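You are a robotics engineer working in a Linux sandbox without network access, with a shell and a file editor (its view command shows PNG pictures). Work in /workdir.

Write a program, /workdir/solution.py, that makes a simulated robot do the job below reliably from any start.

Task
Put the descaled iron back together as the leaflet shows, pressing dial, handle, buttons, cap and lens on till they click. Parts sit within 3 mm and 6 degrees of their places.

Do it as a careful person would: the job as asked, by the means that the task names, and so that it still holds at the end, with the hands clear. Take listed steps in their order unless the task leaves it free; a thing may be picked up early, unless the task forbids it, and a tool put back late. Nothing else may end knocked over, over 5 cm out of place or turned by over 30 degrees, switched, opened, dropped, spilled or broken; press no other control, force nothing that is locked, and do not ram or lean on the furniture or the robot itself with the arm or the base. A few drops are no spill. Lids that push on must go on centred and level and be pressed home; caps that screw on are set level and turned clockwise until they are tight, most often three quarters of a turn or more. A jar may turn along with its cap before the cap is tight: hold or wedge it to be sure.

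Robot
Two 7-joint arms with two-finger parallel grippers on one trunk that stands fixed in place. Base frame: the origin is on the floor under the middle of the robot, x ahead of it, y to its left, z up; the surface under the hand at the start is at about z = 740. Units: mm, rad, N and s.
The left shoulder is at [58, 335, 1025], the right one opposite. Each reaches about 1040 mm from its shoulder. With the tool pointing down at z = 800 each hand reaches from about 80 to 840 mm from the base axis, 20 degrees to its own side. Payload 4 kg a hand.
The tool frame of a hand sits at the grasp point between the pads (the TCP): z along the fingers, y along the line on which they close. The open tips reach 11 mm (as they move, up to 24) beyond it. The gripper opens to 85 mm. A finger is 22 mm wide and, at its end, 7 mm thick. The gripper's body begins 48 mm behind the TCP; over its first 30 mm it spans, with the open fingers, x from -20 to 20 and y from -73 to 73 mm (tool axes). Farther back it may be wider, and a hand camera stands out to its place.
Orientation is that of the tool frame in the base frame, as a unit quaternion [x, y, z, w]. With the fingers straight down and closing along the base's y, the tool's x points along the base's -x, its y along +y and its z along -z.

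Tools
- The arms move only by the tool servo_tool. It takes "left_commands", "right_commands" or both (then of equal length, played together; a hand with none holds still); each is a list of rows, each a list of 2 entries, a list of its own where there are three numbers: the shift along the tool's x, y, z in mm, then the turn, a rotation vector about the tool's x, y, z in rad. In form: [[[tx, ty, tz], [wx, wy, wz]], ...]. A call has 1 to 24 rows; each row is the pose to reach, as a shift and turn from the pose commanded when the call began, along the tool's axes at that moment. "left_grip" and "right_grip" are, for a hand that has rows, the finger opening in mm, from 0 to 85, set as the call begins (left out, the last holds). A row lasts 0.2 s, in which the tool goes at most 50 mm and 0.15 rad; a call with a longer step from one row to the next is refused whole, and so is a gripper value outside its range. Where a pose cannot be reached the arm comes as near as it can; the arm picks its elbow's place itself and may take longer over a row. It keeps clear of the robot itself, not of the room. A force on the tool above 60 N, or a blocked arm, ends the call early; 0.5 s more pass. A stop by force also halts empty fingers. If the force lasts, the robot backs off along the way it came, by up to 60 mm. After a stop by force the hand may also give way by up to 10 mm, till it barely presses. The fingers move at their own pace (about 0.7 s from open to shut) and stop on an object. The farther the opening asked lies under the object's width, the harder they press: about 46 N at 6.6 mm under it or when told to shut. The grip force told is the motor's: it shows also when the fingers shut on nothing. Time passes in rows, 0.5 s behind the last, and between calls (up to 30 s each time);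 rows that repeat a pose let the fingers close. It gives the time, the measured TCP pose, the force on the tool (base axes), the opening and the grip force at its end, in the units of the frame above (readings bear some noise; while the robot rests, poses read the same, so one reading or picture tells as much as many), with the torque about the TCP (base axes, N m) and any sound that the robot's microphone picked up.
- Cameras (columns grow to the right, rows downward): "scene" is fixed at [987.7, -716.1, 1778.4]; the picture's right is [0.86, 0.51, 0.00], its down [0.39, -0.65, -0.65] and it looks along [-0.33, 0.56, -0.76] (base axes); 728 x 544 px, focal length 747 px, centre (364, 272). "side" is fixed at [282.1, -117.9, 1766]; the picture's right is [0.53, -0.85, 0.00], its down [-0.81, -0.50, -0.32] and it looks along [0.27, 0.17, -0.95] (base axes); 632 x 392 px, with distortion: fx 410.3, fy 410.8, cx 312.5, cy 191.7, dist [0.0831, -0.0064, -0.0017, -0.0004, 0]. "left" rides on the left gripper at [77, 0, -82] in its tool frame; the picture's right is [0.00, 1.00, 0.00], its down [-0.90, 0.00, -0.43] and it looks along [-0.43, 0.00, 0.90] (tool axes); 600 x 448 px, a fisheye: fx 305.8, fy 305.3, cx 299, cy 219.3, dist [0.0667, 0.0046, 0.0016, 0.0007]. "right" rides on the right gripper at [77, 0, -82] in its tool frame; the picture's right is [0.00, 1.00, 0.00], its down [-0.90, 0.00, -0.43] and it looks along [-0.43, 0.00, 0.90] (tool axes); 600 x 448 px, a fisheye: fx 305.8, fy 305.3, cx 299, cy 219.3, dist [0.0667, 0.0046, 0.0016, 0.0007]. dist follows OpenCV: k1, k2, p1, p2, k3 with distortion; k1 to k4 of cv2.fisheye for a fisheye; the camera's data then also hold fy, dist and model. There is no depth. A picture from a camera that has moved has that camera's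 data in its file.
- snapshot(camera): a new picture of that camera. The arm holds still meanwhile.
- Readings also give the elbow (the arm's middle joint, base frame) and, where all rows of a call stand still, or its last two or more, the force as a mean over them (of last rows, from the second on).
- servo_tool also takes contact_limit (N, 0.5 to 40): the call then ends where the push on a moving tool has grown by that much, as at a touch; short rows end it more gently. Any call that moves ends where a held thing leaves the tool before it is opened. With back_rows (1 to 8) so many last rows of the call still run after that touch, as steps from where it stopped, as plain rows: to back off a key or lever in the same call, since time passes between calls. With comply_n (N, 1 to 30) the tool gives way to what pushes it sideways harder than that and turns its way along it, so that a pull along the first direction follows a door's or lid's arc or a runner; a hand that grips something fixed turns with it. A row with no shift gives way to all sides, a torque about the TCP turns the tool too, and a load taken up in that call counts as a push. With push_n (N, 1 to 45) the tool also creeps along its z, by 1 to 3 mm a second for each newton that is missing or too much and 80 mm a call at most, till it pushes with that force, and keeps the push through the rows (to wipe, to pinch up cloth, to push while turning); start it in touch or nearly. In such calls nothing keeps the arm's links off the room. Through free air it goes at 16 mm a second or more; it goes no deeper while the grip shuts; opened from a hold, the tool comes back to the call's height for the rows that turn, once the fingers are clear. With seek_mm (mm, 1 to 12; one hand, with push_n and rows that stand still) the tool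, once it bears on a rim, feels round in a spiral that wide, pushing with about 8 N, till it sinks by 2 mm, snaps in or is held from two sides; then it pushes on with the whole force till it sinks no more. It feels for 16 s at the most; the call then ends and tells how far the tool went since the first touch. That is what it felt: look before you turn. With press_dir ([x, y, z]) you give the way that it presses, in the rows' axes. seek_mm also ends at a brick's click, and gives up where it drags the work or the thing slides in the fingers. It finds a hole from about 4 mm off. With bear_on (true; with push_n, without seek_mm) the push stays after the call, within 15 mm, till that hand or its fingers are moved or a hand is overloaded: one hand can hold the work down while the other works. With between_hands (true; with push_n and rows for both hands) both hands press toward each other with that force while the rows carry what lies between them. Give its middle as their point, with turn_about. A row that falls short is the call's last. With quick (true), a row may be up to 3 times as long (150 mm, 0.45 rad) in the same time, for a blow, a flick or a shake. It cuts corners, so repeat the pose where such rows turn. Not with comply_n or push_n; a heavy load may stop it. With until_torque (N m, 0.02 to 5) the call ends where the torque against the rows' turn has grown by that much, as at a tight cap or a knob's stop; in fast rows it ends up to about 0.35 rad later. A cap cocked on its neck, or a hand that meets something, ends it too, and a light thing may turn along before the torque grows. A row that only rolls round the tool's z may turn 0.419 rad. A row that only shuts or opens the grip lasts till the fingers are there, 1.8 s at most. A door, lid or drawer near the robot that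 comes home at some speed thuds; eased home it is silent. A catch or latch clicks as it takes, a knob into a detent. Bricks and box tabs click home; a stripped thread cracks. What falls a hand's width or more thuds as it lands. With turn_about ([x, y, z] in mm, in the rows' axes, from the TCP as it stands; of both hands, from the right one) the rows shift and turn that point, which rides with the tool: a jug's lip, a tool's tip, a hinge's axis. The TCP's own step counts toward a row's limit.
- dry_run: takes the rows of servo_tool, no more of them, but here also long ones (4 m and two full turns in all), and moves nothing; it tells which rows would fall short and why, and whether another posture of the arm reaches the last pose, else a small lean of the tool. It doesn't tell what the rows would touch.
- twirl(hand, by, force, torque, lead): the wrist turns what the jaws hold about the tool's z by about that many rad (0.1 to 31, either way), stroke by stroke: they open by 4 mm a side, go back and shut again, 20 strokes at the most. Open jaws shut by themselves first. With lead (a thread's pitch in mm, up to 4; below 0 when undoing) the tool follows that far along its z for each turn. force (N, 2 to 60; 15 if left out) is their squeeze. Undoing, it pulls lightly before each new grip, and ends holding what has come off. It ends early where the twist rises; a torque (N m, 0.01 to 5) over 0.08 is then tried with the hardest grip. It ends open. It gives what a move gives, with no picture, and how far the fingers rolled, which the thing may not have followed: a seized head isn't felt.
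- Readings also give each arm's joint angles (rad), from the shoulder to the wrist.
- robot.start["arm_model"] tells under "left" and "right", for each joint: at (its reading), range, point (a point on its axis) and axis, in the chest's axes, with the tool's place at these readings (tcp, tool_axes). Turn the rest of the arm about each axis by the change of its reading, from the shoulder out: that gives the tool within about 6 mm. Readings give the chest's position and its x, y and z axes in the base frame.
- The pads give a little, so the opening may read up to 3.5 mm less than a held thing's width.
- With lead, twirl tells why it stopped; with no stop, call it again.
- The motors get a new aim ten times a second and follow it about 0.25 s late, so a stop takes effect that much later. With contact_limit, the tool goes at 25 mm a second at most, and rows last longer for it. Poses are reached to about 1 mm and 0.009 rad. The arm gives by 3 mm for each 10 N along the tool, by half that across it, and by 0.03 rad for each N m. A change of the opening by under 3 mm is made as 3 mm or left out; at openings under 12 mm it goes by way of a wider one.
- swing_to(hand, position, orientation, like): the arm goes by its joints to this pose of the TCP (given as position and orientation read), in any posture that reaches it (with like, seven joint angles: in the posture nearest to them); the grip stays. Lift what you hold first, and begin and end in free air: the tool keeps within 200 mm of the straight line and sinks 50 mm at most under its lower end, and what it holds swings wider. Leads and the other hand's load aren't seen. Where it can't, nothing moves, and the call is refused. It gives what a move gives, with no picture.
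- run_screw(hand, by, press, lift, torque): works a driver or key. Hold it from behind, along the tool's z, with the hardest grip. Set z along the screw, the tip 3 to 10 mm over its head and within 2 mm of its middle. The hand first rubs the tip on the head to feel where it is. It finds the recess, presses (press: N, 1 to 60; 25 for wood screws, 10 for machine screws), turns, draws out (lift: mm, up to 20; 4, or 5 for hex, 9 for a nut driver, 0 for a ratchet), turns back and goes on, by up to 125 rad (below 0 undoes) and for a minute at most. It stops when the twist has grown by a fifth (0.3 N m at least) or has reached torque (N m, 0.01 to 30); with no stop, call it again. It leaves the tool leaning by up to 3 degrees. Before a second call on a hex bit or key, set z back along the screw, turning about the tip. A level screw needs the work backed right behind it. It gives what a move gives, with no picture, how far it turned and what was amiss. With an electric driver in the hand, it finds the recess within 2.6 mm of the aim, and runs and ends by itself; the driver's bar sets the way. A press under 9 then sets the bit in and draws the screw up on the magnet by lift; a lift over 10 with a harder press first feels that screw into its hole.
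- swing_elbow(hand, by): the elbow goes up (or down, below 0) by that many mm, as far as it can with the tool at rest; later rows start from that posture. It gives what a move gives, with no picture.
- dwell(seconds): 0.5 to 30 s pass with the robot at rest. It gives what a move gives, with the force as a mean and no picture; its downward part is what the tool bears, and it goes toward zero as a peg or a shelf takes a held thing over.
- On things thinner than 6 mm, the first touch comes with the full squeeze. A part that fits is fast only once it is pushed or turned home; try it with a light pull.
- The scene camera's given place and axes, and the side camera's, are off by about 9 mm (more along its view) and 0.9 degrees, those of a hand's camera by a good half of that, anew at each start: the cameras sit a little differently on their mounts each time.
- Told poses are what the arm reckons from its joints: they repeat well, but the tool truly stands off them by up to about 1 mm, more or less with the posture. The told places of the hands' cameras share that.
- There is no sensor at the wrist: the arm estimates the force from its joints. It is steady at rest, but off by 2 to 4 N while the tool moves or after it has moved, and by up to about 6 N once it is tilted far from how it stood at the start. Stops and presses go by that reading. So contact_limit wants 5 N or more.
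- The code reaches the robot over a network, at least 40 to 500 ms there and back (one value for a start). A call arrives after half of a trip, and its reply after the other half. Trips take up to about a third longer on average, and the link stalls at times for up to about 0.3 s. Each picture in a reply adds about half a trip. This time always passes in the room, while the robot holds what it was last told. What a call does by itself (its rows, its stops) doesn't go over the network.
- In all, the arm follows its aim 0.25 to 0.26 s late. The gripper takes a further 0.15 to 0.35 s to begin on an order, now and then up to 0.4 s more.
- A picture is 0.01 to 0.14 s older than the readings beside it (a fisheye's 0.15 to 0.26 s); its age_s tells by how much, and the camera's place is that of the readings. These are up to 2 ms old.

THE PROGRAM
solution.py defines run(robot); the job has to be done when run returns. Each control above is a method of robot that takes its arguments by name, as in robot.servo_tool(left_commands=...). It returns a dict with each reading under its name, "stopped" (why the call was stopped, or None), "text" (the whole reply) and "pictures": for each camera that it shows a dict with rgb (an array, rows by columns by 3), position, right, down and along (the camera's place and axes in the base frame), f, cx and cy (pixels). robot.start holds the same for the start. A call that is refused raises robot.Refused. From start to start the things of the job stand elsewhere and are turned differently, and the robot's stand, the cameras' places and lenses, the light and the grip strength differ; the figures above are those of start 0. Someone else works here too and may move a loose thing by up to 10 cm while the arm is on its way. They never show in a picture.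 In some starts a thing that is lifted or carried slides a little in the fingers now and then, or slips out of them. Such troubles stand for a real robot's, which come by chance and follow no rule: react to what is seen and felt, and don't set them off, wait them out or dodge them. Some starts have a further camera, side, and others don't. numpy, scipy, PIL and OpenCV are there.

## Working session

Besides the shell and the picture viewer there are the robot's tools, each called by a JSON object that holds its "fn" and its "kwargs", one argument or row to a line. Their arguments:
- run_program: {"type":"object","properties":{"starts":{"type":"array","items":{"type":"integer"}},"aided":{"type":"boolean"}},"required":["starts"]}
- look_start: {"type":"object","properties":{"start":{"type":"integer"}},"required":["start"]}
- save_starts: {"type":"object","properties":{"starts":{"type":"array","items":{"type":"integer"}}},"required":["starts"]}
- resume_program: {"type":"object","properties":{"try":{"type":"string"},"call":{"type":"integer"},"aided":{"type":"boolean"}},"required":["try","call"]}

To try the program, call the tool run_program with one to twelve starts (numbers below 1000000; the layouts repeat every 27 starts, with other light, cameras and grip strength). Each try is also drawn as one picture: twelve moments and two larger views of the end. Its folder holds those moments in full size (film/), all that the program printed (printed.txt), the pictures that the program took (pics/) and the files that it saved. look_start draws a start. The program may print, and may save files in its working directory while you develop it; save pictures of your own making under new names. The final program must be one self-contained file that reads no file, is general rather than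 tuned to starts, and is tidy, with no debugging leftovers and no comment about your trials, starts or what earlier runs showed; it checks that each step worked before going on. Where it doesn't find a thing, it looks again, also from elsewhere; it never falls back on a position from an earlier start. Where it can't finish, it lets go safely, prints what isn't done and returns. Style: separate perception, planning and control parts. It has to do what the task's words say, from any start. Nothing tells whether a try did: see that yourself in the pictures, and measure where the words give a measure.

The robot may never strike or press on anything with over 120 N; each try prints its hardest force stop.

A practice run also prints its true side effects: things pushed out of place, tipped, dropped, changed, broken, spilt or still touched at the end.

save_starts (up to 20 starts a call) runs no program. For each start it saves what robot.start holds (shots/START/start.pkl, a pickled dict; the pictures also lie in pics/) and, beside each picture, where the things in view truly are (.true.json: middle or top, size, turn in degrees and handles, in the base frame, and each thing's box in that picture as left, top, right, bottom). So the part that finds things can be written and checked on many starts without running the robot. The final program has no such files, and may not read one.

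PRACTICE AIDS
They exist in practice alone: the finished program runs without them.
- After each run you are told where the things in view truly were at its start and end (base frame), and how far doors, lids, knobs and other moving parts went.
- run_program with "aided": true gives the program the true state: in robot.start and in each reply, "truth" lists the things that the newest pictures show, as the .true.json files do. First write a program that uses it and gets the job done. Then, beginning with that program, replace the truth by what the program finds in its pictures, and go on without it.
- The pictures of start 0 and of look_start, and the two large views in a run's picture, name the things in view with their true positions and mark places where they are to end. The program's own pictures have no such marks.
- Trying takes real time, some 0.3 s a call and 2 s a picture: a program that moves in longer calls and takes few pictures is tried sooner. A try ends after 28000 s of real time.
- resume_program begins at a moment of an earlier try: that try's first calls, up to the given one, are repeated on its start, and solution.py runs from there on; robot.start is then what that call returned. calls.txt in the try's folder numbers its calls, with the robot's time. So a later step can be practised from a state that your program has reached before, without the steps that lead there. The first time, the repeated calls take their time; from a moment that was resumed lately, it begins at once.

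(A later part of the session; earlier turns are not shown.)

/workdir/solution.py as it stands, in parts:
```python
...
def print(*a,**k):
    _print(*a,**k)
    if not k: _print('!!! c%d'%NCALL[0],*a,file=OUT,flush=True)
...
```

{"fn": "run_program", "kwargs": {
  "starts": [1,2,3,5,6,13],
  "aided": true
}}

```text
start 1: the program ran to its end; ended at 998 s after 437 calls; force stops 0; side effects: none; picture: runs/018_start1/film.png
truly, at the start (base frame, mm): steel iron soleplate middle [650.0, 113.0, 762.0], turned 98.0 degrees; cream thermostat middle [562.0, -108.0, 759.0], turned -128.0 degrees; red steam seal middle [496.0, -181.0, 756.0], turned -1.0 degrees; dark heat skirt middle [675.0, 339.0, 748.0], turned -21.0 degrees; teal water tank middle [728.0, -80.0, 767.0], turned 84.0 degrees; white heel rest middle [755.0, 494.0, 772.0], turned 180.0 degrees; white piston pump middle [505.0, 135.0, 777.0], turned -90.0 degrees; white piston pump middle [505.0, 85.0, 777.0], turned -90.0 degrees; green anti-scale rod middle [505.0, 34.0, 796.0], turned -90.0 degrees; yellow heat dial middle [805.0, -217.0, 747.0], turned -131.0 degrees; iron handle middle [506.0, 385.0, 755.0], turned 95.0 degrees; blue pump button middle [512.0, 232.0, 747.0], turned 33.0 degrees; blue pump button middle [551.0, 118.0, 747.0], turned 43.0 degrees; white filler cap middle [458.0, 159.0, 748.0], turned 25.0 degrees; orange pilot lens middle [564.0, -240.0, 747.0], turned 150.0 degrees; wooden parts rack middle [505.0, 110.0, 760.0], turned -90.0 degrees
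truly, at the end (base frame, mm): steel iron soleplate middle [650.0, 113.0, 762.0], turned 98.0 degrees; cream thermostat middle [655.0, 75.0, 767.0], turned -81.0 degrees; red steam seal middle [643.0, 162.0, 764.0], turned 22.0 degrees; dark heat skirt middle [650.0, 111.0, 764.0], turned 98.0 degrees; teal water tank middle [643.0, 157.0, 799.0], turned 97.0 degrees; white heel rest middle [663.0, 22.0, 804.0], turned 98.0 degrees; white piston pump middle [634.0, 130.0, 827.0], turned -84.0 degrees; white piston pump middle [660.0, 134.0, 841.0], turned -38.0 degrees; green anti-scale rod middle [505.0, 34.0, 796.0], turned -90.0 degrees; yellow heat dial middle [655.0, 75.0, 783.0], turned -48.0 degrees; iron handle middle [506.0, 385.0, 755.0], turned 95.0 degrees; blue pump button middle [512.0, 232.0, 747.0], turned 33.0 degrees; blue pump button middle [551.0, 118.0, 747.0], turned 43.0 degrees; white filler cap middle [458.0, 159.0, 748.0], turned 25.0 degrees; orange pilot lens middle [564.0, -240.0, 747.0], turned 150.0 degrees
Setback: the pump does not sit in its seat.
Setback: no hand can reach the seat of the pump.
Setback: no hand can reach the seat of the pump.
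Setback: no hand can reach the seat of the pump.
Setback: no hand can reach the seat of the pump.
Not done: pump, handle, button, button, rod, lens, cap.

start 2: the program ran to its end; ended at 283 s after 120 calls; force stops 0; side effects: ir skirt is still touched; picture: runs/018_start2/film.png
truly, at the start (base frame, mm): steel iron soleplate middle [630.0, 146.0, 762.0], turned 102.0 degrees; cream thermostat middle [481.0, -284.0, 759.0], turned 66.0 degrees; red steam seal middle [577.0, -37.0, 756.0], turned -139.0 degrees; dark heat skirt middle [598.0, 481.0, 748.0], turned 88.0 degrees; teal water tank middle [699.0, -97.0, 767.0], turned -28.0 degrees; white heel rest middle [713.0, 422.0, 772.0], turned 20.0 degrees; white piston pump middle [511.0, 88.0, 777.0], turned -89.0 degrees; white piston pump middle [512.0, 38.0, 777.0], turned -89.0 degrees; green anti-scale rod middle [513.0, -13.0, 796.0], turned -89.0 degrees; yellow heat dial middle [647.0, -258.0, 747.0], turned -126.0 degrees; iron handle middle [464.0, 509.0, 755.0], turned -103.0 degrees; blue pump button middle [465.0, -171.0, 747.0], turned -144.0 degrees; blue pump button middle [477.0, 297.0, 747.0], turned 52.0 degrees; white filler cap middle [890.0, -75.0, 748.0], turned 66.0 degrees; orange pilot lens middle [461.0, -62.0, 747.0], turned 163.0 degrees; wooden parts rack middle [512.0, 63.0, 760.0], turned -89.0 degrees
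truly, at the end (base frame, mm): steel iron soleplate middle [630.0, 146.0, 762.0], turned 102.0 degrees; cream thermostat middle [639.0, 108.0, 767.0], turned 103.0 degrees; red steam seal middle [620.0, 194.0, 764.0], turned -132.0 degrees; dark heat skirt middle [445.0, 602.0, 970.0], turned 90.0 degrees; teal water tank middle [699.0, -97.0, 767.0], turned -28.0 degrees; white heel rest middle [713.0, 422.0, 772.0], turned 20.0 degrees; white piston pump middle [511.0, 88.0, 777.0], turned -89.0 degrees; white piston pump middle [512.0, 38.0, 777.0], turned -89.0 degrees; green anti-scale rod middle [513.0, -13.0, 796.0], turned -89.0 degrees; yellow heat dial middle [647.0, -258.0, 747.0], turned -126.0 degrees; iron handle middle [464.0, 509.0, 755.0], turned -103.0 degrees; blue pump button middle [465.0, -171.0, 747.0], turned -144.0 degrees; blue pump button middle [477.0, 297.0, 747.0], turned 52.0 degrees; white filler cap middle [890.0, -75.0, 748.0], turned 66.0 degrees; orange pilot lens middle [461.0, -62.0, 747.0], turned 163.0 degrees
Setback: the soleplate is not where it was.
Setback: there is no room for the skirt.
Setback: there is no room for the skirt.
Setback: there is no room for the skirt.
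Setback: there is no room for the skirt.
Not done: skirt, tank, heel rest, dial, pump, pump, handle, button, button, rod, lens, cap.

start 3: the program ran to its end; ended at 1273 s after 630 calls; force stops 0; side effects: none; picture: runs/018_start3/film.png
truly, at the start (base frame, mm): steel iron soleplate middle [718.0, 99.0, 762.0], turned -81.0 degrees; cream thermostat middle [648.0, -260.0, 759.0], turned 99.0 degrees; red steam seal middle [599.0, 102.0, 756.0], turned 18.0 degrees; dark heat skirt middle [682.0, 322.0, 748.0], turned 6.0 degrees; teal water tank middle [537.0, -299.0, 767.0], turned 163.0 degrees; white heel rest middle [549.0, 469.0, 772.0], turned 146.0 degrees; white piston pump middle [501.0, 61.0, 777.0], turned -106.0 degrees; white piston pump middle [487.0, 13.0, 777.0], turned -106.0 degrees; green anti-scale rod middle [474.0, -36.0, 796.0], turned -106.0 degrees; yellow heat dial middle [819.0, -170.0, 747.0], turned -179.0 degrees; iron handle middle [485.0, 315.0, 755.0], turned 113.0 degrees; blue pump button middle [581.0, -49.0, 747.0], turned 168.0 degrees; blue pump button middle [743.0, -74.0, 747.0], turned 118.0 degrees; white filler cap middle [556.0, 182.0, 748.0], turned 20.0 degrees; orange pilot lens middle [650.0, -141.0, 747.0], turned -58.0 degrees; wooden parts rack middle [494.0, 37.0, 760.0], turned -106.0 degrees
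truly, at the end (base frame, mm): steel iron soleplate middle [721.0, 97.0, 762.0], turned -82.0 degrees; cream thermostat middle [715.0, 136.0, 767.0], turned 99.0 degrees; red steam seal middle [729.0, 49.0, 764.0], turned 40.0 degrees; dark heat skirt middle [721.0, 99.0, 764.0], turned -82.0 degrees; teal water tank middle [728.0, 54.0, 799.0], turned -82.0 degrees; white heel rest middle [709.0, 187.0, 804.0], turned 98.0 degrees; white piston pump middle [737.0, 80.0, 827.0], turned -97.0 degrees; white piston pump middle [713.0, 77.0, 827.0], turned -37.0 degrees; green anti-scale rod middle [474.0, -35.0, 796.0], turned -105.0 degrees; yellow heat dial middle [715.0, 136.0, 783.0], turned 144.0 degrees; iron handle middle [720.0, 119.0, 841.0], turned -82.0 degrees; blue pump button middle [581.0, -49.0, 747.0], turned 168.0 degrees; blue pump button middle [743.0, -74.0, 747.0], turned 118.0 degrees; white filler cap middle [556.0, 182.0, 748.0], turned 20.0 degrees; orange pilot lens middle [650.0, -141.0, 747.0], turned -58.0 degrees
Setback: the right arm stopped in row 2 (right hand): the held thing left the tool; the commanded pose is now the measured one.
Setback: no hand can take the dial to its seat.
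Setback: the left arm stopped in row 4 (left hand): the arm was blocked; the commanded pose is now the measured one.
Setback: the left arm stopped in row 4 (left hand): the arm was blocked; the commanded pose is now the measured one.
Setback: the left arm stopped in row 4 (left hand): the arm was blocked; the commanded pose is now the measured one.
Setback: the left arm stopped in row 4 (left hand): the arm was blocked; the commanded pose is now the measured one.
Setback: the left arm stopped in row 4 (left hand): the arm was blocked; the commanded pose is now the measured one.
Not done: handle, button, button, rod, lens, cap.

start 5: the program ran to its end; ended at 293 s after 131 calls; force stops 0; side effects: ir skirt is still touched; picture: runs/018_start5/film.png
truly, at the start (base frame, mm): steel iron soleplate middle [623.0, -71.0, 762.0], turned 39.0 degrees; cream thermostat middle [463.0, -375.0, 759.0], turned 100.0 degrees; red steam seal middle [465.0, -207.0, 756.0], turned -12.0 degrees; dark heat skirt middle [616.0, 190.0, 748.0], turned -2.0 degrees; teal water tank middle [695.0, -396.0, 767.0], turned -114.0 degrees; white heel rest middle [573.0, 341.0, 772.0], turned 73.0 degrees; white piston pump middle [458.0, -12.0, 777.0], turned -96.0 degrees; white piston pump middle [453.0, -62.0, 777.0], turned -96.0 degrees; green anti-scale rod middle [449.0, -113.0, 796.0], turned -96.0 degrees; yellow heat dial middle [587.0, -415.0, 747.0], turned 178.0 degrees; iron handle middle [457.0, 174.0, 755.0], turned 85.0 degrees; blue pump button middle [390.0, 72.0, 747.0], turned -89.0 degrees; blue pump button middle [588.0, -276.0, 747.0], turned -74.0 degrees; white filler cap middle [497.0, -249.0, 748.0], turned 95.0 degrees;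 orange pilot lens middle [537.0, -251.0, 747.0], turned 68.0 degrees; wooden parts rack middle [456.0, -37.0, 760.0], turned -96.0 degrees
truly, at the end (base frame, mm): steel iron soleplate middle [624.0, -71.0, 762.0], turned 39.0 degrees; cream thermostat middle [594.0, -95.0, 767.0], turned 40.0 degrees; red steam seal middle [662.0, -40.0, 764.0], turned 1.0 degrees; dark heat skirt middle [448.0, -603.0, 968.0], turned -90.0 degrees; teal water tank middle [695.0, -396.0, 767.0], turned -114.0 degrees; white heel rest middle [573.0, 341.0, 772.0], turned 73.0 degrees; white piston pump middle [458.0, -12.0, 777.0], turned -96.0 degrees; white piston pump middle [453.0, -62.0, 777.0], turned -96.0 degrees; green anti-scale rod middle [449.0, -113.0, 796.0], turned -96.0 degrees; yellow heat dial middle [587.0, -415.0, 747.0], turned 178.0 degrees; iron handle middle [457.0, 174.0, 755.0], turned 85.0 degrees; blue pump button middle [390.0, 72.0, 747.0], turned -89.0 degrees; blue pump button middle [588.0, -276.0, 747.0], turned -74.0 degrees; white filler cap middle [497.0, -249.0, 748.0], turned 95.0 degrees; orange pilot lens middle [537.0, -251.0, 747.0], turned 68.0 degrees
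Setback: the soleplate is not where it was.
Setback: there is no room for the skirt.
Setback: there is no room for the skirt.
Setback: there is no room for the skirt.
Setback: there is no room for the skirt.
Not done: skirt, tank, heel rest, dial, pump, pump, handle, button, button, rod, lens, cap.

start 6: the program ran to its end; ended at 1132 s after 571 calls; force stops 0; side effects: none; picture: runs/018_start6/film.png
truly, at the start (base frame, mm): steel iron soleplate middle [727.0, 55.0, 762.0], turned -81.0 degrees; cream thermostat middle [510.0, -159.0, 759.0], turned -132.0 degrees; red steam seal middle [829.0, 68.0, 756.0], turned 177.0 degrees; dark heat skirt middle [692.0, 283.0, 748.0], turned -1.0 degrees; teal water tank middle [642.0, -198.0, 767.0], turned 131.0 degrees; white heel rest middle [904.0, 328.0, 772.0], turned -26.0 degrees; white piston pump middle [594.0, 68.0, 777.0], turned -83.0 degrees; white piston pump middle [600.0, 19.0, 777.0], turned -83.0 degrees; green anti-scale rod middle [607.0, -32.0, 796.0], turned -83.0 degrees; yellow heat dial middle [596.0, -315.0, 747.0], turned 112.0 degrees; iron handle middle [519.0, 318.0, 755.0], turned 81.0 degrees; blue pump button middle [672.0, -342.0, 747.0], turned 52.0 degrees; blue pump button middle [622.0, -422.0, 747.0], turned 163.0 degrees; white filler cap middle [770.0, -332.0, 748.0], turned 116.0 degrees; orange pilot lens middle [497.0, -299.0, 747.0], turned 61.0 degrees; wooden parts rack middle [597.0, 43.0, 760.0], turned -83.0 degrees
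truly, at the end (base frame, mm): steel iron soleplate middle [730.0, 54.0, 762.0], turned -82.0 degrees; cream thermostat middle [723.0, 93.0, 767.0], turned -81.0 degrees; red steam seal middle [737.0, 6.0, 764.0], turned -174.0 degrees; dark heat skirt middle [730.0, 56.0, 764.0], turned -82.0 degrees; teal water tank middle [737.0, 10.0, 799.0], turned -82.0 degrees; white heel rest middle [717.0, 144.0, 804.0], turned -81.0 degrees; white piston pump middle [746.0, 37.0, 827.0], turned -83.0 degrees; white piston pump middle [721.0, 34.0, 827.0], turned -52.0 degrees; green anti-scale rod middle [606.0, -32.0, 796.0], turned -82.0 degrees; yellow heat dial middle [723.0, 93.0, 783.0], turned 106.0 degrees; iron handle middle [728.0, 76.0, 841.0], turned -81.0 degrees; blue pump button middle [672.0, -342.0, 747.0], turned 52.0 degrees; blue pump button middle [622.0, -422.0, 747.0], turned 163.0 degrees; white filler cap middle [770.0, -332.0, 748.0], turned 116.0 degrees; orange pilot lens middle [497.0, -299.0, 747.0], turned 61.0 degrees
Setback: the skirt is not where it was.
Setback: the left arm stopped in row 4 (left hand): the arm was blocked; the commanded pose is now the measured one.
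Setback: the left arm stopped in row 4 (left hand): the arm was blocked; the commanded pose is now the measured one.
Setback: the left arm stopped in row 4 (left hand): the arm was blocked; the commanded pose is now the measured one.
Setback: the left arm stopped in row 4 (left hand): the arm was blocked; the commanded pose is now the measured one.
Setback: the left arm stopped in row 4 (left hand): the arm was blocked; the commanded pose is now the measured one.
Not done: handle, button, button, rod, lens, cap.

start 13: the program ran to its end; ended at 229 s after 123 calls; force stops 0; side effects: ir skirt is still touched; picture: runs/018_start13/film.png
truly, at the start (base frame, mm): steel iron soleplate middle [552.0, 119.0, 762.0], turned -94.0 degrees; cream thermostat middle [460.0, -172.0, 759.0], turned -110.0 degrees; red steam seal middle [451.0, 105.0, 756.0], turned -9.0 degrees; dark heat skirt middle [564.0, 306.0, 748.0], turned 0.0 degrees; teal water tank middle [615.0, -111.0, 767.0], turned -105.0 degrees; white heel rest middle [626.0, 452.0, 772.0], turned -12.0 degrees; white piston pump middle [391.0, 53.0, 777.0], turned -89.0 degrees; white piston pump middle [392.0, 3.0, 777.0], turned -89.0 degrees; green anti-scale rod middle [393.0, -48.0, 796.0], turned -89.0 degrees; yellow heat dial middle [700.0, -229.0, 747.0], turned -11.0 degrees; iron handle middle [463.0, 420.0, 755.0], turned 13.0 degrees; blue pump button middle [657.0, 17.0, 747.0], turned 28.0 degrees; blue pump button middle [598.0, -312.0, 747.0], turned -51.0 degrees; white filler cap middle [499.0, -258.0, 748.0], turned 168.0 degrees; orange pilot lens middle [407.0, -222.0, 747.0], turned 122.0 degrees; wooden parts rack middle [392.0, 28.0, 760.0], turned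 -89.0 degrees
truly, at the end (base frame, mm): steel iron soleplate middle [552.0, 119.0, 762.0], turned -94.0 degrees; cream thermostat middle [554.0, 157.0, 767.0], turned -92.0 degrees; red steam seal middle [548.0, 70.0, 764.0], turned -13.0 degrees; dark heat skirt middle [449.0, 437.0, 969.0], turned -90.0 degrees; teal water tank middle [615.0, -111.0, 767.0], turned -105.0 degrees; white heel rest middle [626.0, 452.0, 772.0], turned -12.0 degrees; white piston pump middle [391.0, 53.0, 777.0], turned -89.0 degrees; white piston pump middle [392.0, 3.0, 777.0], turned -89.0 degrees; green anti-scale rod middle [393.0, -48.0, 796.0], turned -89.0 degrees; yellow heat dial middle [700.0, -229.0, 747.0], turned -11.0 degrees; iron handle middle [463.0, 420.0, 755.0], turned 13.0 degrees; blue pump button middle [657.0, 17.0, 747.0], turned 28.0 degrees; blue pump button middle [598.0, -312.0, 747.0], turned -51.0 degrees; white filler cap middle [499.0, -258.0, 748.0], turned 168.0 degrees; orange pilot lens middle [407.0, -222.0, 747.0], turned 122.0 degrees
Setback: the soleplate is not where it was.
Setback: there is no room for the skirt.
Setback: there is no room for the skirt.
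Setback: there is no room for the skirt.
Setback: there is no room for the skirt.
Not done: skirt, tank, heel rest, dial, pump, pump, handle, button, button, rod, lens, cap.
```

```bash
cd /workdir; for s in 1 2 3 5 6 13; do tail -1 runs/018_start$s/log.txt; done; ls -la --time-style=full-iso runs/018_start3/{solution.py,log.txt} | awk '{print $7}'; for s in 2 5 13; do echo "== $s"; grep -B4 -m1 '!!!' runs/018_start$s/log.txt | cut -c1-150; done; echo "== 1"; grep -B16 -A3 -m1 '!!!' runs/018_start1/log.txt | cut -c1-170; echo "== 3"; grep -B7 -A8 -m1 '!!!' runs/018_start3/log.txt | cut -c1-200;  grep -B14 -m1 'arm was blocked' runs/018_start3/log.txt | cut -c1-200;  echo "== 6"; grep -B3 -A1 -m1 '!!!' runs/018_start6/log.txt | cut -c1-200; grep -B12 -m1 'arm was blocked' runs/018_start6/log.txt | cut -c1-200
```

```text
END c437 t998 cpu831 rss764
END c120 t283 cpu39 rss460
END c630 t1273 cpu432 rss787
END c131 t292 cpu81 rss478
END c571 t1132 cpu385 rss781
END c123 t229 cpu42 rss460
16:09:40.523869176
15:28:31.281193107
== 2
  held 27 [ 0.   0.   0.   0.5 -2.3  0.3] sup82 w 51.6
  track soleplate [27] True [-0.2 -0.2  0.  -0.6  1.5  2.6] sup66
  held 28 [ 0.  -0.  -0.1 -0.2  0.3  0.7] sup78 w 51.6
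  track soleplate [27, 28] None [ 0.  -0.  -0.2 -0.  -0.   0.3] sup0
!!! c114 Setback: the soleplate is not where it was.
== 5
  held 27 [ 0.   0.   0.   0.7 -0.1 -0.3] sup73 w 51.6
  track soleplate [27] True [-0.2  0.  -0.   0.3  0.2 -6.4] sup68
  held 28 [-0.  -0.  -0.1 -0.   0.3  0.1] sup70 w 51.6
  track soleplate [27, 28] None [-0.3 -0.1  0.8 -0.1 -0.  -0.6] sup0
!!! c119 Setback: the soleplate is not where it was.
== 13
  held 27 [ 0.   0.  -0.1 -1.5 -3.7 -0.2] sup76 w 52.0
  track soleplate [27] True [-0.1 -1.2 -0.   0.3 -0.1 -3.9] sup61
  held 28 [ 0.  -0.  -0.   0.2  4.8 -0.9] sup75 w 52.0
  track soleplate [27, 28] None [-0.  -0.   0.1 -0.  -0.  -0. ] sup0
!!! c117 Setback: the soleplate is not where it was.
== 1
    c278 l 7.0 w8.1 miss [ 0.4 -1.2  8. ] z31.0 F [ 0 -1  2]  T
  GAUGE pump 1.1
    c279 l 7.0 w8.1 miss [ 0.3  0.1 32.4] z25.4 F [-1 -1  1]  T
    c280 l 15 w8.1 miss [ 0.6 -0.8 30.4] z21.4 F [-1 -2  0]  T
    c281 l 22 w8.1 miss [ 1.8 -0.2 28.8] z15.6 F [ 0 -1  2]  T
  FEEL pump True calls 4 gap15.6 off 0.0 0.0 left
  track pump [59] True [ 0.3  0.3  0.6 -0.5  0.3 -2.2] sup73
    c288 l 7.0 w0.0 miss [ 1.4  0.2 25.2] z16.2 F [-2 -1  0]  T
    c289 l w0.0 miss [ 1.1 -0.1  7. ] z16.0 F [-1  0  9]  
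    c290 l w0.0 miss [ 1.2 -0.4 13.6] z15.9 F [-4  0 18]  
    c291 l w0.0 miss [ 1.5 -1.1 19.2] z15.5 F [-5  0 26]  
    c292 l w0.0 miss [ 2.4 -1.6 24.9] z15.1 F [-6  0 33]  
    c293 l w0.0 miss [ 3.4 -2.  31.3] z14.3 F [-7  2 41]  
    c294 l w0.0 miss [-0.3 -0.1  0.2] z14.5 F [ 0 -1  2]  
    c295 l 7.0 w0.0 miss [ 0.4 -0.7 23.3] z14.3 F [0 0 2]  T
  PRESS pump x0 gap14.3 click False left tilt-0 c283
!!! c296 Setback: the pump does not sit in its seat.
STOCK [60, 69] 54s sole 650,113/97 hand 507,385/94 leaf 855,178/-1 rack 504,34/-90 butt 551,118/0 butt 512,232/0 lens 563,-240/0 cap 457,159/0
!!! c329 Setback: no hand can reach the seat of the pump.
    c349 swing_elbow []
== 3
  PRESS skirt x-5 gap0.5 click False left tilt-14 c122
## tank right cost5 tilt-21 early0 c132 t248
  track tank [30] True [-0.  -0.   0.  -0.1  0.2  1.8] sup88
  track tank [30, 31] True [ 0.2  0.  -0.1 -0.4  0.5  0.1] sup82
    c140 r 7.0 w85.3 miss [0.4 0.  0. ] z0.0 F [ 1 -2  0]  
    c141 r w70.8 miss [0.3 0.2 0.2] z0.2 F [ 1 -2  0]  
    c142 r w60.3 miss [-0.2 -0.2  0. ] z45.0 F [ 0 -1 -1]  stopped in row 2 (right hand): the held thing left the tool; the commanded pose is now the measured one
!!! c142 Setback: the right arm stopped in row 2 (right hand): the held thing left the tool; the commanded pose is now the measured one.
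STOCK [32, 41] 20s dial 818,-170/0 sole 717,98/-81 hand 484,315/112 leaf 858,5/-8 tank 542,-297/163 heel 548,469/145 rack 473,-35/-105 butt 743,-73/0 butt 580,-48/0 lens 649,-140/0 cap 555,182/0
## tank right cost5 tilt-21 early0 c176 t329
    c178 swing_elbow []
  track tank [42] True [ 0.3  0.1  0.  -0.1  0.2 -0.1] sup86
  track tank [42, 43] True [ 0.1  0.  -0.  -0.3  0.5  0.1] sup80
    c185 r 7.0 w84.7 miss [0.3 0.3 0.1] z0.1 F [ 2  0 -2]  
    c186 r w70.8 miss [0.3 0.7 0.6] z0.6 F [1 0 0]  
  held 44 [-0.6  0.3  0.   1.8 -8.7 -0.9] sup76 w 70.8
  held 89 [ 5.5 -0.   2.3  0.2 26.5  2.2] sup78 w 28.1
  track soleplate [89] True [-0.2 -0.1  0.  -1.   0.8  3.5] sup88
  held 90 [ 0.  -0.  -0.   0.1 -0.7  0.2] sup76 w 28.1
  track soleplate [89, 90] True [-0.1  0.1  0.4  0.  -0.1 -0.5] sup89
    c425 l 7.0 w28.1 miss [ 0.2 -0.5  7.7] z0.7 F [0 0 2]  T
  FEEL handle True calls 1 gap0.7 off 0.0 0.0 left
  track handle [91] True [ 1.  -0.2 -0.2 -1.4  0.3 -3.9] sup70
    c432 l 7.0 w0.0 miss [0.4 0.  9.5] z0.5 F [-1  1  3]  T
    c433 l w0.0 miss [ 0.9 -0.2  7.2] z0.5 F [-3  1 11]  
    c434 l w0.0 miss [ 1.2 -0.3 14.5] z0.4 F [-6  2 20]  
    c435 l w0.0 miss [ 1.9 -0.4 21. ] z0.4 F [-6  2 27]  
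    c436 l w0.0 miss [ 2.6 -0.6 28.2] z0.3 F [-8  2 35]  
    c437 l w0.0 miss [ 3.7 -1.2 35.2] z0.2 F [-8  3 44]  
    c438 l w0.0 miss [ 4.8 -1.6 40.7] z0.1 F [-10   3  51]  
    c439 l w0.0 miss [ 7.5 -1.4 44.5] z0.7 F [-1  0  5]  stops so far: 1 | stopped in row 4 (left hand): the arm was blocked; the commanded pose is now the measured one
== 6
## skirt left cost20 tilt-7 early6 c98 t184
  track skirt [24] True [ 0.2 -1.   0.   0.2 -0.1  0.7] sup99
  track skirt [24, 25] False [75.8 61.9 -0.  -0.1 -1.2  6.9] sup92
!!! c105 Setback: the skirt is not where it was.
STOCK [26, 35] 23s dial 595,-314/0 skir 770,343/0 sole 727,54/-80 hand 519,317/80 leaf 926,-48/13 tank 643,-198/130 heel 904,327/153 rack 607,-31/-82 butt 672,-342/0 butt 621,-422/0 lens 496,-299/0 ca
  held 80 [-0.  -0.   0.  -0.1  0.   0.1] sup67 w 28.7
  track soleplate [79, 80] True [ 0.1 -0.  -0.2 -0.  -0.  -0.2] sup86
    c372 l 7.0 w28.7 miss [0.4 0.  8.3] z1.3 F [0 2 2]  T
  FEEL handle True calls 1 gap1.3 off 0.0 0.0 left
  track handle [81] True [ 0.3  0.1  0.5 -2.2 -0.  -0.6] sup71
    c379 l 7.0 w0.0 miss [ 0.4 -0.4 10.3] z1.3 F [0 2 2]  T
    c380 l w0.0 miss [ 0.7 -0.5  6.1] z0.2 F [-3  3 10]  
    c381 l w0.0 miss [ 1.1 -0.5 13.3] z0.2 F [-5  2 18]  
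    c382 l w0.0 miss [ 1.7 -0.4 20.6] z0.1 F [-7  3 27]  
    c383 l w0.0 miss [ 2.8 -0.6 27.4] z-0.0 F [-8  4 34]  
    c384 l w0.0 miss [ 4.  -1.  34.7] z-0.1 F [-10   5  44]  
    c385 l w0.0 miss [ 5.4 -1.5 39.6] z-0.1 F [-9  6 49]  
    c386 l w0.0 miss [ 6.5 -1.2 43.9] z0.3 F [-3  3  4]  heard: snap | stops so far: 1 | stopped in row 4 (left hand): the arm was blocked; the commanded pose is now the measured one
```

```bash
cd /workdir; sed -n '/^## handle/,/^## button/p' runs/017_start0/log.txt | grep "^    c" | cut -c1-120; for r in 013 014 015; do echo == $r; cat runs/${r}_start0/printed.txt | cut -c1-170 | head -34; done; ls dev
```

```text
    c292 l 7.0 w42.0 miss [-0.3  0.7 -0. ] z-0.0 F [ 2 -1 -1]  
    c293 l w28.7 miss [-0.3  0.6  0.3] z0.3 F [ 2 -1  0]  
    c304 l 7.0 w28.7 miss [ 0.8 -0.4  8. ] z1.0 F [ 1 -1  1]  T
    c311 l 7.0 w0.0 miss [ 0.2  0.2 10.6] z1.6 F [ 2 -1  0]  T
    c312 l w0.0 miss [ 0.8 -0.5  6.2] z0.6 F [0 1 8]  
    c313 l w0.0 miss [ 1.2 -0.8 13.3] z0.5 F [-3  2 18]  
    c314 l w0.0 miss [ 2.  -1.2 19.1] z0.4 F [-3  2 25]  
    c315 l w0.0 miss [ 2.8 -1.6 25.6] z0.3 F [-5  2 34]  
    c316 l w0.0 miss [ 3.4 -1.4 31.1] z-0.1 F [-7  3 42]  heard: snap
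    c317 l w0.0 miss [ 0.3 -0.2  0.2] z0.1 F [3 0 0]  
    c318 l 7.0 w0.0 miss [0.3 0.2 9.4] z0.4 F [0 1 0]  T
== 013
[('rest', [661.0, 149.0, 805.0], -91.0, 1, [772.0, 837.0]), ('handle', [660.0, 80.0, 842.0], -91.0, 1, [826.0, 857.0])]
[[  0.    1.   -0.  658.6]
 [  1.   -0.   -0.   83.5]
 [ -0.    0.   -1.  894.5]
 [  0.    0.    0.    1. ]]
touch x=-54 [660.6 133.6 874.6] [-0.9 -1.9  1. ] []
20 [661.3 133.8 873.3] [-6.   0.5 20.4] []
30 [661.4 133.8 873.2] [-7.2  1.  30.6] []
40 [661.7 133.9 873.1] [-10.3   2.   40. ] []
45 [661.8 134.7 872.7] [-11.5   3.4  44.4] ['heard: snap']
45 [662.1 134.6 872.7] [-10.6   3.9  45.3] []
[('rest', [662.0, 149.0, 804.0], -91.0, 0, [772.0, 837.0]), ('handle', [661.0, 81.0, 841.0], -91.0, 0, [826.0, 856.0])]
touch x=-4 [660.3  83.7 872.7] [-0.4  0.6  0.9] []
20 [660.7  83.7 872.6] [-5.2  2.4 19.8] []
30 [660.9  83.6 872.8] [-8.6  3.7 29.1] []
40 [661.2  83.5 872.7] [-13.    5.2  40.3] []
45 [661.4  83.4 872.7] [-13.    6.1  44.8] []
45 [661.9  83.2 872.7] [-13.5   6.2  45. ] []
[('rest', [663.0, 149.0, 804.0], -91.0, 0, [772.0, 837.0]), ('handle', [662.0, 80.0, 841.0], -91.0, 0, [826.0, 856.0])]
touch x=25 [659.4  54.7 873. ] [-0.8 -1.   1.2] []
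20 [659.9  54.5 872.9] [-6.   1.2 20.1] []
30 [660.   54.5 872.5] [-8.5  1.9 30. ] []
40 [660.4  54.4 872.5] [-12.    3.3  39.1] []
45 [660.6  54.2 872.7] [-12.9   4.4  44. ] []
45 [660.9  54.1 872.7] [-12.8   4.4  44. ] []
[('rest', [664.0, 149.0, 804.0], -91.0, 0, [772.0, 837.0]), ('handle', [663.0, 80.0, 841.0], -91.0, 0, [826.0, 856.0])]
== 014
[('rest', [661.0, 149.0, 805.0], -91.0, 1, [772.0, 837.0]), ('handle', [660.0, 80.0, 842.0], -91.0, 1, [826.0, 857.0])]
[[  0.    1.   -0.  658.5]
 [  1.   -0.   -0.   83.4]
 [ -0.    0.   -1.  894.7]
 [  0.    0.    0.    1. ]]
touch x=-4 [660.2  83.4 874.4] [-0.5 -1.6 -0.2] []
15 [660.3  83.5 874.2] [-2.7 -1.1 10.5] []
25 [660.3  83.4 873.5] [-5.1  0.2 21.5] []
35 [660.4  83.4 873.4] [-8.8  1.7 32.3] []
42 [660.6  83.4 873.4] [-10.5   3.2  40. ] []
48 [660.8  83.4 873.4] [-12.9   4.1  46.9] []
53 [661.3  83.6 873.4] [-15.2   5.   52.1] []
53 [661.5  83.5 873.4] [-14.9   4.9  52. ] []
[('rest', [662.0, 149.0, 805.0], -91.0, 1, [772.0, 837.0]), ('handle', [661.0, 80.0, 842.0], -91.0, 1, [826.0, 857.0])]
touch x=-69 [662.  149.8 875.1] [ 0.8 -0.3  2.7] []
10 [661.8 150.  874.6] [-0.4  0.4  7.5] []
15 [662.2 150.  874. ] [-2.1  1.4 12.3] []
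20 [662.3 150.3 873.8] [-4.1  2.3 18.1] []
24 [662.4 150.4 873.8] [-5.5  2.5 22.2] []
28 [662.5 150.3 873.8] [-6.   3.2 27.5] []
32 [662.6 150.3 873.7] [-6.7  3.6 30.1] []
36 [662.8 150.2 873.6] [-8.5  4.1 35.5] []
40 [663.  150.2 873.6] [-9.9  4.3 39.7] []
44 [663.2 150.1 873.5] [-10.7   4.7  42.4] []
48 [662.4 149.9 873.5] [-14.5   6.4  48.2] []
52 [662.7 149.9 873.5] [-14.8   6.3  50.9] []
[('rest', [662.0, 149.0, 805.0], -91.0, 1, [772.0, 837.0]), ('handle', [661.0, 80.0, 842.0], -91.0, 1, [826.0, 857.0])]
== 015
[('rest', [661.0, 149.0, 805.0], -91.0, 1, [772.0, 837.0]), ('handle', [660.0, 80.0, 842.0], -91.0, 1, [826.0, 857.0])]
heights [np.float64(880.5), np.float64(874.8), np.float64(874.4), np.float64(873.9), np.float64(873.6), np.float64(873.6)]
touch x=-54 [661.2 134.  874.7] [ 0.3 -1.2  1. ] []
15 [661.5 134.1 873.6] [-4.2  0.5 11.5] []
22 [662.  134.  873.6] [-4.8  1.  19.2] []
30 [662.2 133.8 873.7] [-6.3  1.4 28.3] []
38 [662.7 133.7 873.4] [-10.2   1.8  35.8] []
45 [663.3 134.3 873.2] [-11.2   4.2  43.6] ['heard: snap']
[('rest', [663.0, 149.0, 804.0], -91.0, 0, [772.0, 837.0]), ('handle', [662.0, 80.0, 841.0], -91.0, 0, [826.0, 856.0])]
heights [np.float64(879.3), np.float64(873.4), np.float64(873.4), np.float64(873.2), np.float64(873.2), np.float64(873.2)]
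60_job_v2.py
ba0.py
base.py
c1.py
c2.py
cal.pkl
cal3.pkl
col.py
col2.py
d1.py
d2.py
d3.py
d4.py
d5.py
d6.py
d7.py
d8.py
d9.py
e1.py
e2.py
e3.py
e4.py
e5.py
eng.py
f1.py
f2.py
f3.py
f4.py
f5.py
fit.pkl
fitm.py
geo.py
h1.py
hd.py
hd2.py
hd3.py
he13.pkl
leaf.py
lib.py
o1.py
o2.py
o3.py
p1.py
p2.py
p3.py
p4.py
p5.py
s1.py
sc.py
sheet.py
src_v2
src_v3
t_aided.py
t_log.py
t_survey.py
t_x.py
```

```bash
cd /workdir; sed -n '428,440p' runs/018_start3/calls.txt | tr '\n' ';'; mkdir -p dev/x; cat > dev/x/head.py <<'E'
import numpy as np
from scipy.spatial.transform import Rotation
np.set_printoptions(suppress=True,precision=1,linewidth=200)
class X:
    def __init__(s,robot,hand,yaw):
        s.r=robot; s.h=hand; s.rep=robot.start; s.aim=s.pos(); s.R=Rotation.from_quat(s.rep[hand+'_orientation']).as_matrix()
        s.I=Rotation.from_euler('z',yaw,degrees=True).as_matrix(); s.p0=s.pos(); s.f0=s.F(); s.snap=False
    def pos(s): return np.array(s.rep[s.h+'_position'],float)
    def F(s): return np.array(s.rep[s.h+'_contact_force'],float)
    def go(s,*targets,tag='',quiet=False,**k):
        "targets in the iron's axes from p0"
        rows=[[(s.R.T@(s.p0+s.I@np.array(t,float)-s.aim)).tolist(),[0,0,0]] for t in targets]
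        s.rep=s.r.servo_tool(**{s.h+'_commands':rows},**k); s.aim=s.p0+s.I@np.array(targets[-1],float)
        if s.rep['stopped'] or 'commanded pose' in s.rep['text']: s.aim=s.pos()
        h=[l for l in s.rep['text'].split('\n') if l.startswith('heard')]; s.snap|=bool(h)
        if not quiet or h: print(tag,np.array(targets[-1]),'p',s.I.T@(s.pos()-s.p0),'F',(s.I.T@(s.F()-s.f0)).round(),*h,(s.rep['stopped'] or '')[-60:-40])
        return s.I.T@(s.pos()-s.p0)
E
cat dev/x/head.py - > solution.py <<'E'
def run(robot):
    x=X(robot,'left',-82); print(x.R)
    for z in (-6,-12,-20): x.go(*[(0,-0.16*-z*0.7,z)]*3)
    c=np.array([0,-2.2,-20])
    for d in ((-1,0),(-2,0),(-3,0),(0,0),(1.5,0),(3,0),(0,0),(0,-1.5),(0,-3),(0,0),(0,1.5),(0,3),(0,0)):
        x.go(*[c+(*d,0)]*3)
        if x.snap: break
    x.go((0,0,-10),(0,0,0),(0,0,3)); x.go((0,0,0),(0,0,-6),contact_limit=7)
E
```

```text
428 807.7 s servo_tool;429 808.7 s servo_tool;430 809.8 s dwell;431 810.0 s snapshot;432 813.1 s servo_tool;433 814.5 s servo_tool;434 816.0 s servo_tool;435 817.4 s servo_tool;436 818.8 s servo_tool;437 820.3 s servo_tool;438 821.7 s servo_tool;439 823.6 s servo_tool;440 825.3 s dwell;
```

{"fn": "resume_program", "kwargs": {
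  "try": "018_start3",
  "call": 432
}}

```text
start 3: the program ran to its end; ended at 835 s after 18 calls; force stops 0; side effects: ir handle is still touched; picture: runs/019_start3/film.png
truly, at the start (base frame, mm): steel iron soleplate middle [718.0, 99.0, 762.0], turned -81.0 degrees; cream thermostat middle [648.0, -260.0, 759.0], turned 99.0 degrees; red steam seal middle [599.0, 102.0, 756.0], turned 18.0 degrees; dark heat skirt middle [682.0, 322.0, 748.0], turned 6.0 degrees; teal water tank middle [537.0, -299.0, 767.0], turned 163.0 degrees; white heel rest middle [549.0, 469.0, 772.0], turned 146.0 degrees; white piston pump middle [501.0, 61.0, 777.0], turned -106.0 degrees; white piston pump middle [487.0, 13.0, 777.0], turned -106.0 degrees; green anti-scale rod middle [474.0, -36.0, 796.0], turned -106.0 degrees; yellow heat dial middle [819.0, -170.0, 747.0], turned -179.0 degrees; iron handle middle [485.0, 315.0, 755.0], turned 113.0 degrees; blue pump button middle [581.0, -49.0, 747.0], turned 168.0 degrees; blue pump button middle [743.0, -74.0, 747.0], turned 118.0 degrees; white filler cap middle [556.0, 182.0, 748.0], turned 20.0 degrees; orange pilot lens middle [650.0, -141.0, 747.0], turned -58.0 degrees; wooden parts rack middle [494.0, 37.0, 760.0], turned -106.0 degrees
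truly, at the end (base frame, mm): steel iron soleplate middle [719.0, 98.0, 762.0], turned -82.0 degrees; cream thermostat middle [712.0, 136.0, 767.0], turned 99.0 degrees; red steam seal middle [727.0, 49.0, 764.0], turned 41.0 degrees; dark heat skirt middle [718.0, 99.0, 764.0], turned -81.0 degrees; teal water tank middle [726.0, 54.0, 799.0], turned -81.0 degrees; white heel rest middle [706.0, 187.0, 804.0], turned 99.0 degrees; white piston pump middle [735.0, 81.0, 828.0], turned -96.0 degrees; white piston pump middle [710.0, 77.0, 827.0], turned -37.0 degrees; green anti-scale rod middle [474.0, -35.0, 796.0], turned -105.0 degrees; yellow heat dial middle [712.0, 136.0, 783.0], turned 145.0 degrees; iron handle middle [716.0, 119.0, 841.0], turned -81.0 degrees; blue pump button middle [581.0, -49.0, 747.0], turned 168.0 degrees; blue pump button middle [743.0, -74.0, 747.0], turned 118.0 degrees; white filler cap middle [556.0, 182.0, 748.0], turned 20.0 degrees; orange pilot lens middle [650.0, -141.0, 747.0], turned -58.0 degrees; leaflet middle [951.0, 97.0, 873.0], turned -99.0 degrees
[[ 0.6 -0.8  0.1]
 [-0.8 -0.6 -0.1]
 [ 0.1  0.  -1. ]]
 [ 0.  -0.7 -6. ] p [ 0.2 -0.   0. ] F [-0.  0.  6.] 
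 [  0.   -1.3 -12. ] p [ 0.2 -0.   0. ] F [-1. -1. 13.] 
 [  0.   -2.2 -20. ] p [ 0.2 -0.  -0.1] F [-2. -4. 24.] 
 [ -1.   -2.2 -20. ] p [ 0.2 -0.  -0.1] F [-1. -3. 23.] 
 [ -2.   -2.2 -20. ] p [ 0.2 -0.  -0.1] F [-1. -4. 23.] 
 [ -3.   -2.2 -20. ] p [ 0.1 -0.  -0.1] F [ 1. -3. 23.] 
 [  0.   -2.2 -20. ] p [ 0.3  0.2 -0.1] F [-3. -4. 23.] 
 [  1.5  -2.2 -20. ] p [ 0.4  0.1 -0.1] F [-3. -3. 23.] 
 [  3.   -2.2 -20. ] p [ 0.5  0.2 -0.1] F [-5. -4. 24.] 
 [  0.   -2.2 -20. ] p [ 0.4  0.2 -0.1] F [-2. -3. 23.] 
 [  0.   -3.7 -20. ] p [ 0.4  0.1 -0.1] F [-1. -1. 23.] 
 [  0.   -5.2 -20. ] p [0.4 0.  0. ] F [-0.  1. 22.] 
 [  0.   -2.2 -20. ] p [ 0.5  0.2 -0.1] F [-1. -3. 23.] 
 [  0.   -0.7 -20. ] p [ 0.6  0.4 -0.1] F [-1. -5. 23.] 
 [  0.    0.8 -20. ] p [ 0.6  0.6 -0.1] F [-2. -6. 24.] 
 [  0.   -2.2 -20. ] p [ 0.6  0.5 -0.1] F [-1. -2. 23.] 
 [0 0 3] p [ 0.5 -0.1  3.5] F [ 1.  2. -4.] 
 [ 0  0 -6] p [ 0.2  0.2 -0.1] F [ 0. -0. -2.] ose now lies on the
```

```bash
cd /workdir; grep -n "heard" runs/018_start3/log.txt | cut -c1-150; sed -n '/^## handle/,$p' runs/018_start3/log.txt | grep -A3 "track handle" | cut -c1-110 | tail -22; echo; sed -n '/^## handle/,$p' runs/018_start6/log.txt | grep -A3 "track handle" | cut -c1-110 | tail -16; grep -h "heard" -B3 runs/017_start0/log.txt runs/018_start[136]/log.txt | grep -v "^--" | cut -c1-100 | head -44
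```

```text
151:    c336 l w0.0 miss [ 2.7 -1.5 26.3] z-0.1 F [-12   3  36]  heard: snap
    c433 l w0.0 miss [ 0.9 -0.2  7.2] z0.5 F [-3  1 11]  
    c434 l w0.0 miss [ 1.2 -0.3 14.5] z0.4 F [-6  2 20]  
--
  track handle [102] True [-0.1  0.7 -0.1 -3.7  1.1 -5.3] sup70
    c480 l 7.0 w0.0 miss [-0.   0.7  9.5] z0.5 F [0 0 4]  stops so far: 1 | T
    c481 l w0.0 miss [0.2 0.6 7.2] z0.5 F [-2  1 12]  stops so far: 1
    c482 l w0.0 miss [ 0.5  0.5 14.1] z0.4 F [-4  1 20]  stops so far: 1
--
  track handle [113] True [-0.  -0.1 -0.  -3.3  1.1 -5.2] sup71
    c526 l 7.0 w0.0 miss [ 0.3 -0.1  9.8] z0.8 F [0 0 3]  stops so far: 2 | T
    c527 l w0.0 miss [ 0.4 -0.2  7.1] z0.7 F [-3  1 11]  stops so far: 2
    c528 l w0.0 miss [ 0.8 -0.3 14.2] z0.6 F [-5  1 18]  stops so far: 2
--
  track handle [124] True [-0.3 -0.2  0.  -3.   0.5 -2.6] sup72
    c573 l 7.0 w0.0 miss [ 0.  -0.1  9.5] z0.5 F [-1 -1  1]  stops so far: 3 | T
    c574 l w0.0 miss [ 0.1 -0.2  7.1] z0.4 F [-3  0  9]  stops so far: 3
    c575 l w0.0 miss [ 0.6 -0.3 14.1] z0.3 F [-7  1 18]  stops so far: 3
--
  track handle [135] True [-0.3 -0.   0.  -3.4  0.9 -3.6] sup72
    c620 l 7.0 w0.0 miss [-0.3 -0.   9.6] z0.6 F [1 1 3]  stops so far: 4 | T
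    c621 l w0.0 miss [-0.1 -0.1  7.1] z0.5 F [-2  2 12]  stops so far: 4
    c622 l w0.0 miss [ 0.3 -0.2 14. ] z0.4 F [-5  3 20]  stops so far: 4

    c427 l w0.0 miss [ 1.  -0.8 14.3] z0.4 F [-3  5 18]  stops so far: 1
--
  track handle [103] True [ 0.5  0.2 -0.1 -2.   0.1 -1.3] sup73
    c470 l 7.0 w0.0 miss [ 0.4 -0.4  9.6] z0.6 F [0 2 2]  stops so far: 2 | T
    c471 l w0.0 miss [ 0.6 -0.5  7.1] z0.5 F [-3  2  9]  stops so far: 2
    c472 l w0.0 miss [ 0.9 -0.7 14.4] z0.4 F [-5  3 18]  stops so far: 2
--
  track handle [114] True [ 0.4 -0.1  0.1 -1.5  0.1 -1.8] sup72
    c516 l 7.0 w0.0 miss [-0.3 -0.   9.5] z0.5 F [0 3 1]  stops so far: 3 | T
    c517 l w0.0 miss [-0.1 -0.1  7. ] z0.3 F [-3  4  9]  stops so far: 3
    c518 l w0.0 miss [ 0.3 -0.3 14.4] z0.3 F [-5  4 18]  stops so far: 3
--
  track handle [125] True [ 0.1 -0.1 -0.1 -1.4  0.1 -2.2] sup71
    c562 l 7.0 w0.0 miss [-0.6  0.3  9.3] z0.3 F [-1  1  1]  stops so far: 4 | T
    c563 l w0.0 miss [0.5 0.5 7. ] z0.1 F [-4  2  8]  stops so far: 4
    c564 l w0.0 miss [ 1.   0.2 14.8] z0.0 F [-7  3 17]  stops so far: 4
    c217 l 7.0 w0.0 miss [ 0.6 -0.1 10.5] z1.5 F [ 0 -1  0]  T
    c218 l w0.0 miss [ 1.  -0.5  6.7] z1.0 F [-1 -1  9]  
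    c219 l w0.0 miss [ 1.8 -0.5 13.6] z0.8 F [-4  1 19]  
    c220 l w0.0 miss [ 2.  -0.6 17.8] z-0.6 F [-6  1 25]  heard: snap
    c313 l w0.0 miss [ 1.2 -0.8 13.3] z0.5 F [-3  2 18]  
    c314 l w0.0 miss [ 2.  -1.2 19.1] z0.4 F [-3  2 25]  
    c315 l w0.0 miss [ 2.8 -1.6 25.6] z0.3 F [-5  2 34]  
    c316 l w0.0 miss [ 3.4 -1.4 31.1] z-0.1 F [-7  3 42]  heard: snap
    c346 r 7.0 w0.0 miss [ 0.5 -0.2 11. ] z2.0 F [-1  0  2]  T
    c347 r w0.0 miss [ 0.5 -0.2  6.9] z1.7 F [-1 -1  8]  
    c348 r w0.0 miss [ 1.6  0.4 14. ] z0.9 F [-2 -3 17]  
    c349 r w0.0 miss [ 1.6  0.3 21.3] z0.4 F [-6 -4 24]  heard: snap
  track button [93] True [-1.  -0.4  0.2  0.9 -0.6 12. ] sup71
    c440 l 7.0 w0.0 miss [ 0.7 -0.1 10.5] z1.5 F [ 0  0 -1]  T
    c441 l w0.0 miss [ 0.6 -0.3  6.9] z1.2 F [0 1 7]  
    c442 l w0.0 miss [ 0.4 -0.4 13.1] z0.1 F [-3  1 16]  heard: snap
    c502 l 7.0 w15.6 miss [ 0.3  0.1 12. ] z5.0 F [-1 -1  0]  T
    c503 l 7.0 w15.6 miss [ 0.   0.5 11.7] z4.7 F [0 0 1]  T
    c504 l 7.0 w15.6 miss [ 1.  -0.4 12.1] z5.1 F [1 0 0]  T
    c505 l 7.0 w15.6 miss [-0.1  0.4  9.7] z2.7 F [ 1 -2 -3]  heard: snap | T
  track cap [111] True [ 0.6 -0.  -0.3 -0.2 -0.9 -6.2] sup77
    c550 r 7.0 w0.0 miss [ 0.8  0.1 11. ] z2.0 F [-2  0  1]  T
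    c551 r w0.0 miss [0.6 0.2 6.8] z1.6 F [-2  0  9]  
    c552 r w0.0 miss [ 0.5  0.1 13.1] z0.3 F [-6 -4 17]  heard: snap
  track dial [47] True [ 1.6  0.8  1.1  1.5 -0.4 -2.3] sup83
    c223 l 7.0 w0.0 miss [ 1.4 -0.6 10.1] z1.1 F [-2  0  1]  T
    c224 l w0.0 miss [ 1.7 -0.4  6.7] z0.6 F [ 0  1 10]  
    c225 l w0.0 miss [ 1.8 -0.9 12.4] z-0.5 F [-4  2 18]  heard: snap
    c333 l w0.0 miss [ 0.3 -0.3  6.9] z1.8 F [-4  2 12]  
    c334 l w0.0 miss [ 0.6 -0.7 13.5] z1.4 F [-6  3 20]  
    c335 l w0.0 miss [ 1.8 -0.8 20.1] z1.1 F [-8  4 27]  
    c336 l w0.0 miss [ 2.7 -1.5 26.3] z-0.1 F [-12   3  36]  heard: snap
    c280 l w0.0 miss [ 0.7 -0.3  6.7] z1.5 F [-1  1 11]  
    c281 l w0.0 miss [ 1.3 -0.5 13.7] z1.3 F [-4  3 19]  
    c282 l w0.0 miss [ 2.3 -0.9 20.3] z1.0 F [-6  3 27]  
    c283 l w0.0 miss [ 2.8 -1.4 26.2] z-0.2 F [-8  4 34]  heard: snap
    c383 l w0.0 miss [ 2.8 -0.6 27.4] z-0.0 F [-8  4 34]  
    c384 l w0.0 miss [ 4.  -1.  34.7] z-0.1 F [-10   5  44]  
    c385 l w0.0 miss [ 5.4 -1.5 39.6] z-0.1 F [-9  6 49]  
    c386 l w0.0 miss [ 6.5 -1.2 43.9] z0.3 F [-3  3  4]  heard: snap | stops so far: 1 | stopped in 
```

```bash
cd /workdir; cat >> dev/x/head.py <<'E'
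    def touch(s,x,y=0,up=12):
        p=s.I.T@(s.pos()-s.p0)
        s.go((p[0],p[1],up),quiet=True); s.go((x,y,up),(x,y,up),(x,y,7),(x,y,7),quiet=True)
        return s.go((x,y,3),(x,y,-1),(x,y,-6),contact_limit=6,quiet=True)[2]
    def press(s,x,y,zs,k=(0,-0.2)):
        for z in zs:
            s.go(*[(x+k[0]*z,y+k[1]*z,-z)]*4,tag='press')
            if s.snap: break
        s.go((x,y,-10),(x,y,0),(x,y,3),quiet=True)
E
cat dev/x/head.py - > solution.py <<'E'
def run(robot):
    x=X(robot,'left',-82)
    def prof(): print('profile',[round(x.touch(a+54),1) for a in (-54,-30,-4,16,64)])
    prof()
    for a in (-4,16,-30):
        x.touch(a+54); print('at',a); x.press(a+54,0,(8,16,24,32,38)); prof()
        if x.snap: break
E
```

```text
(no output)
```

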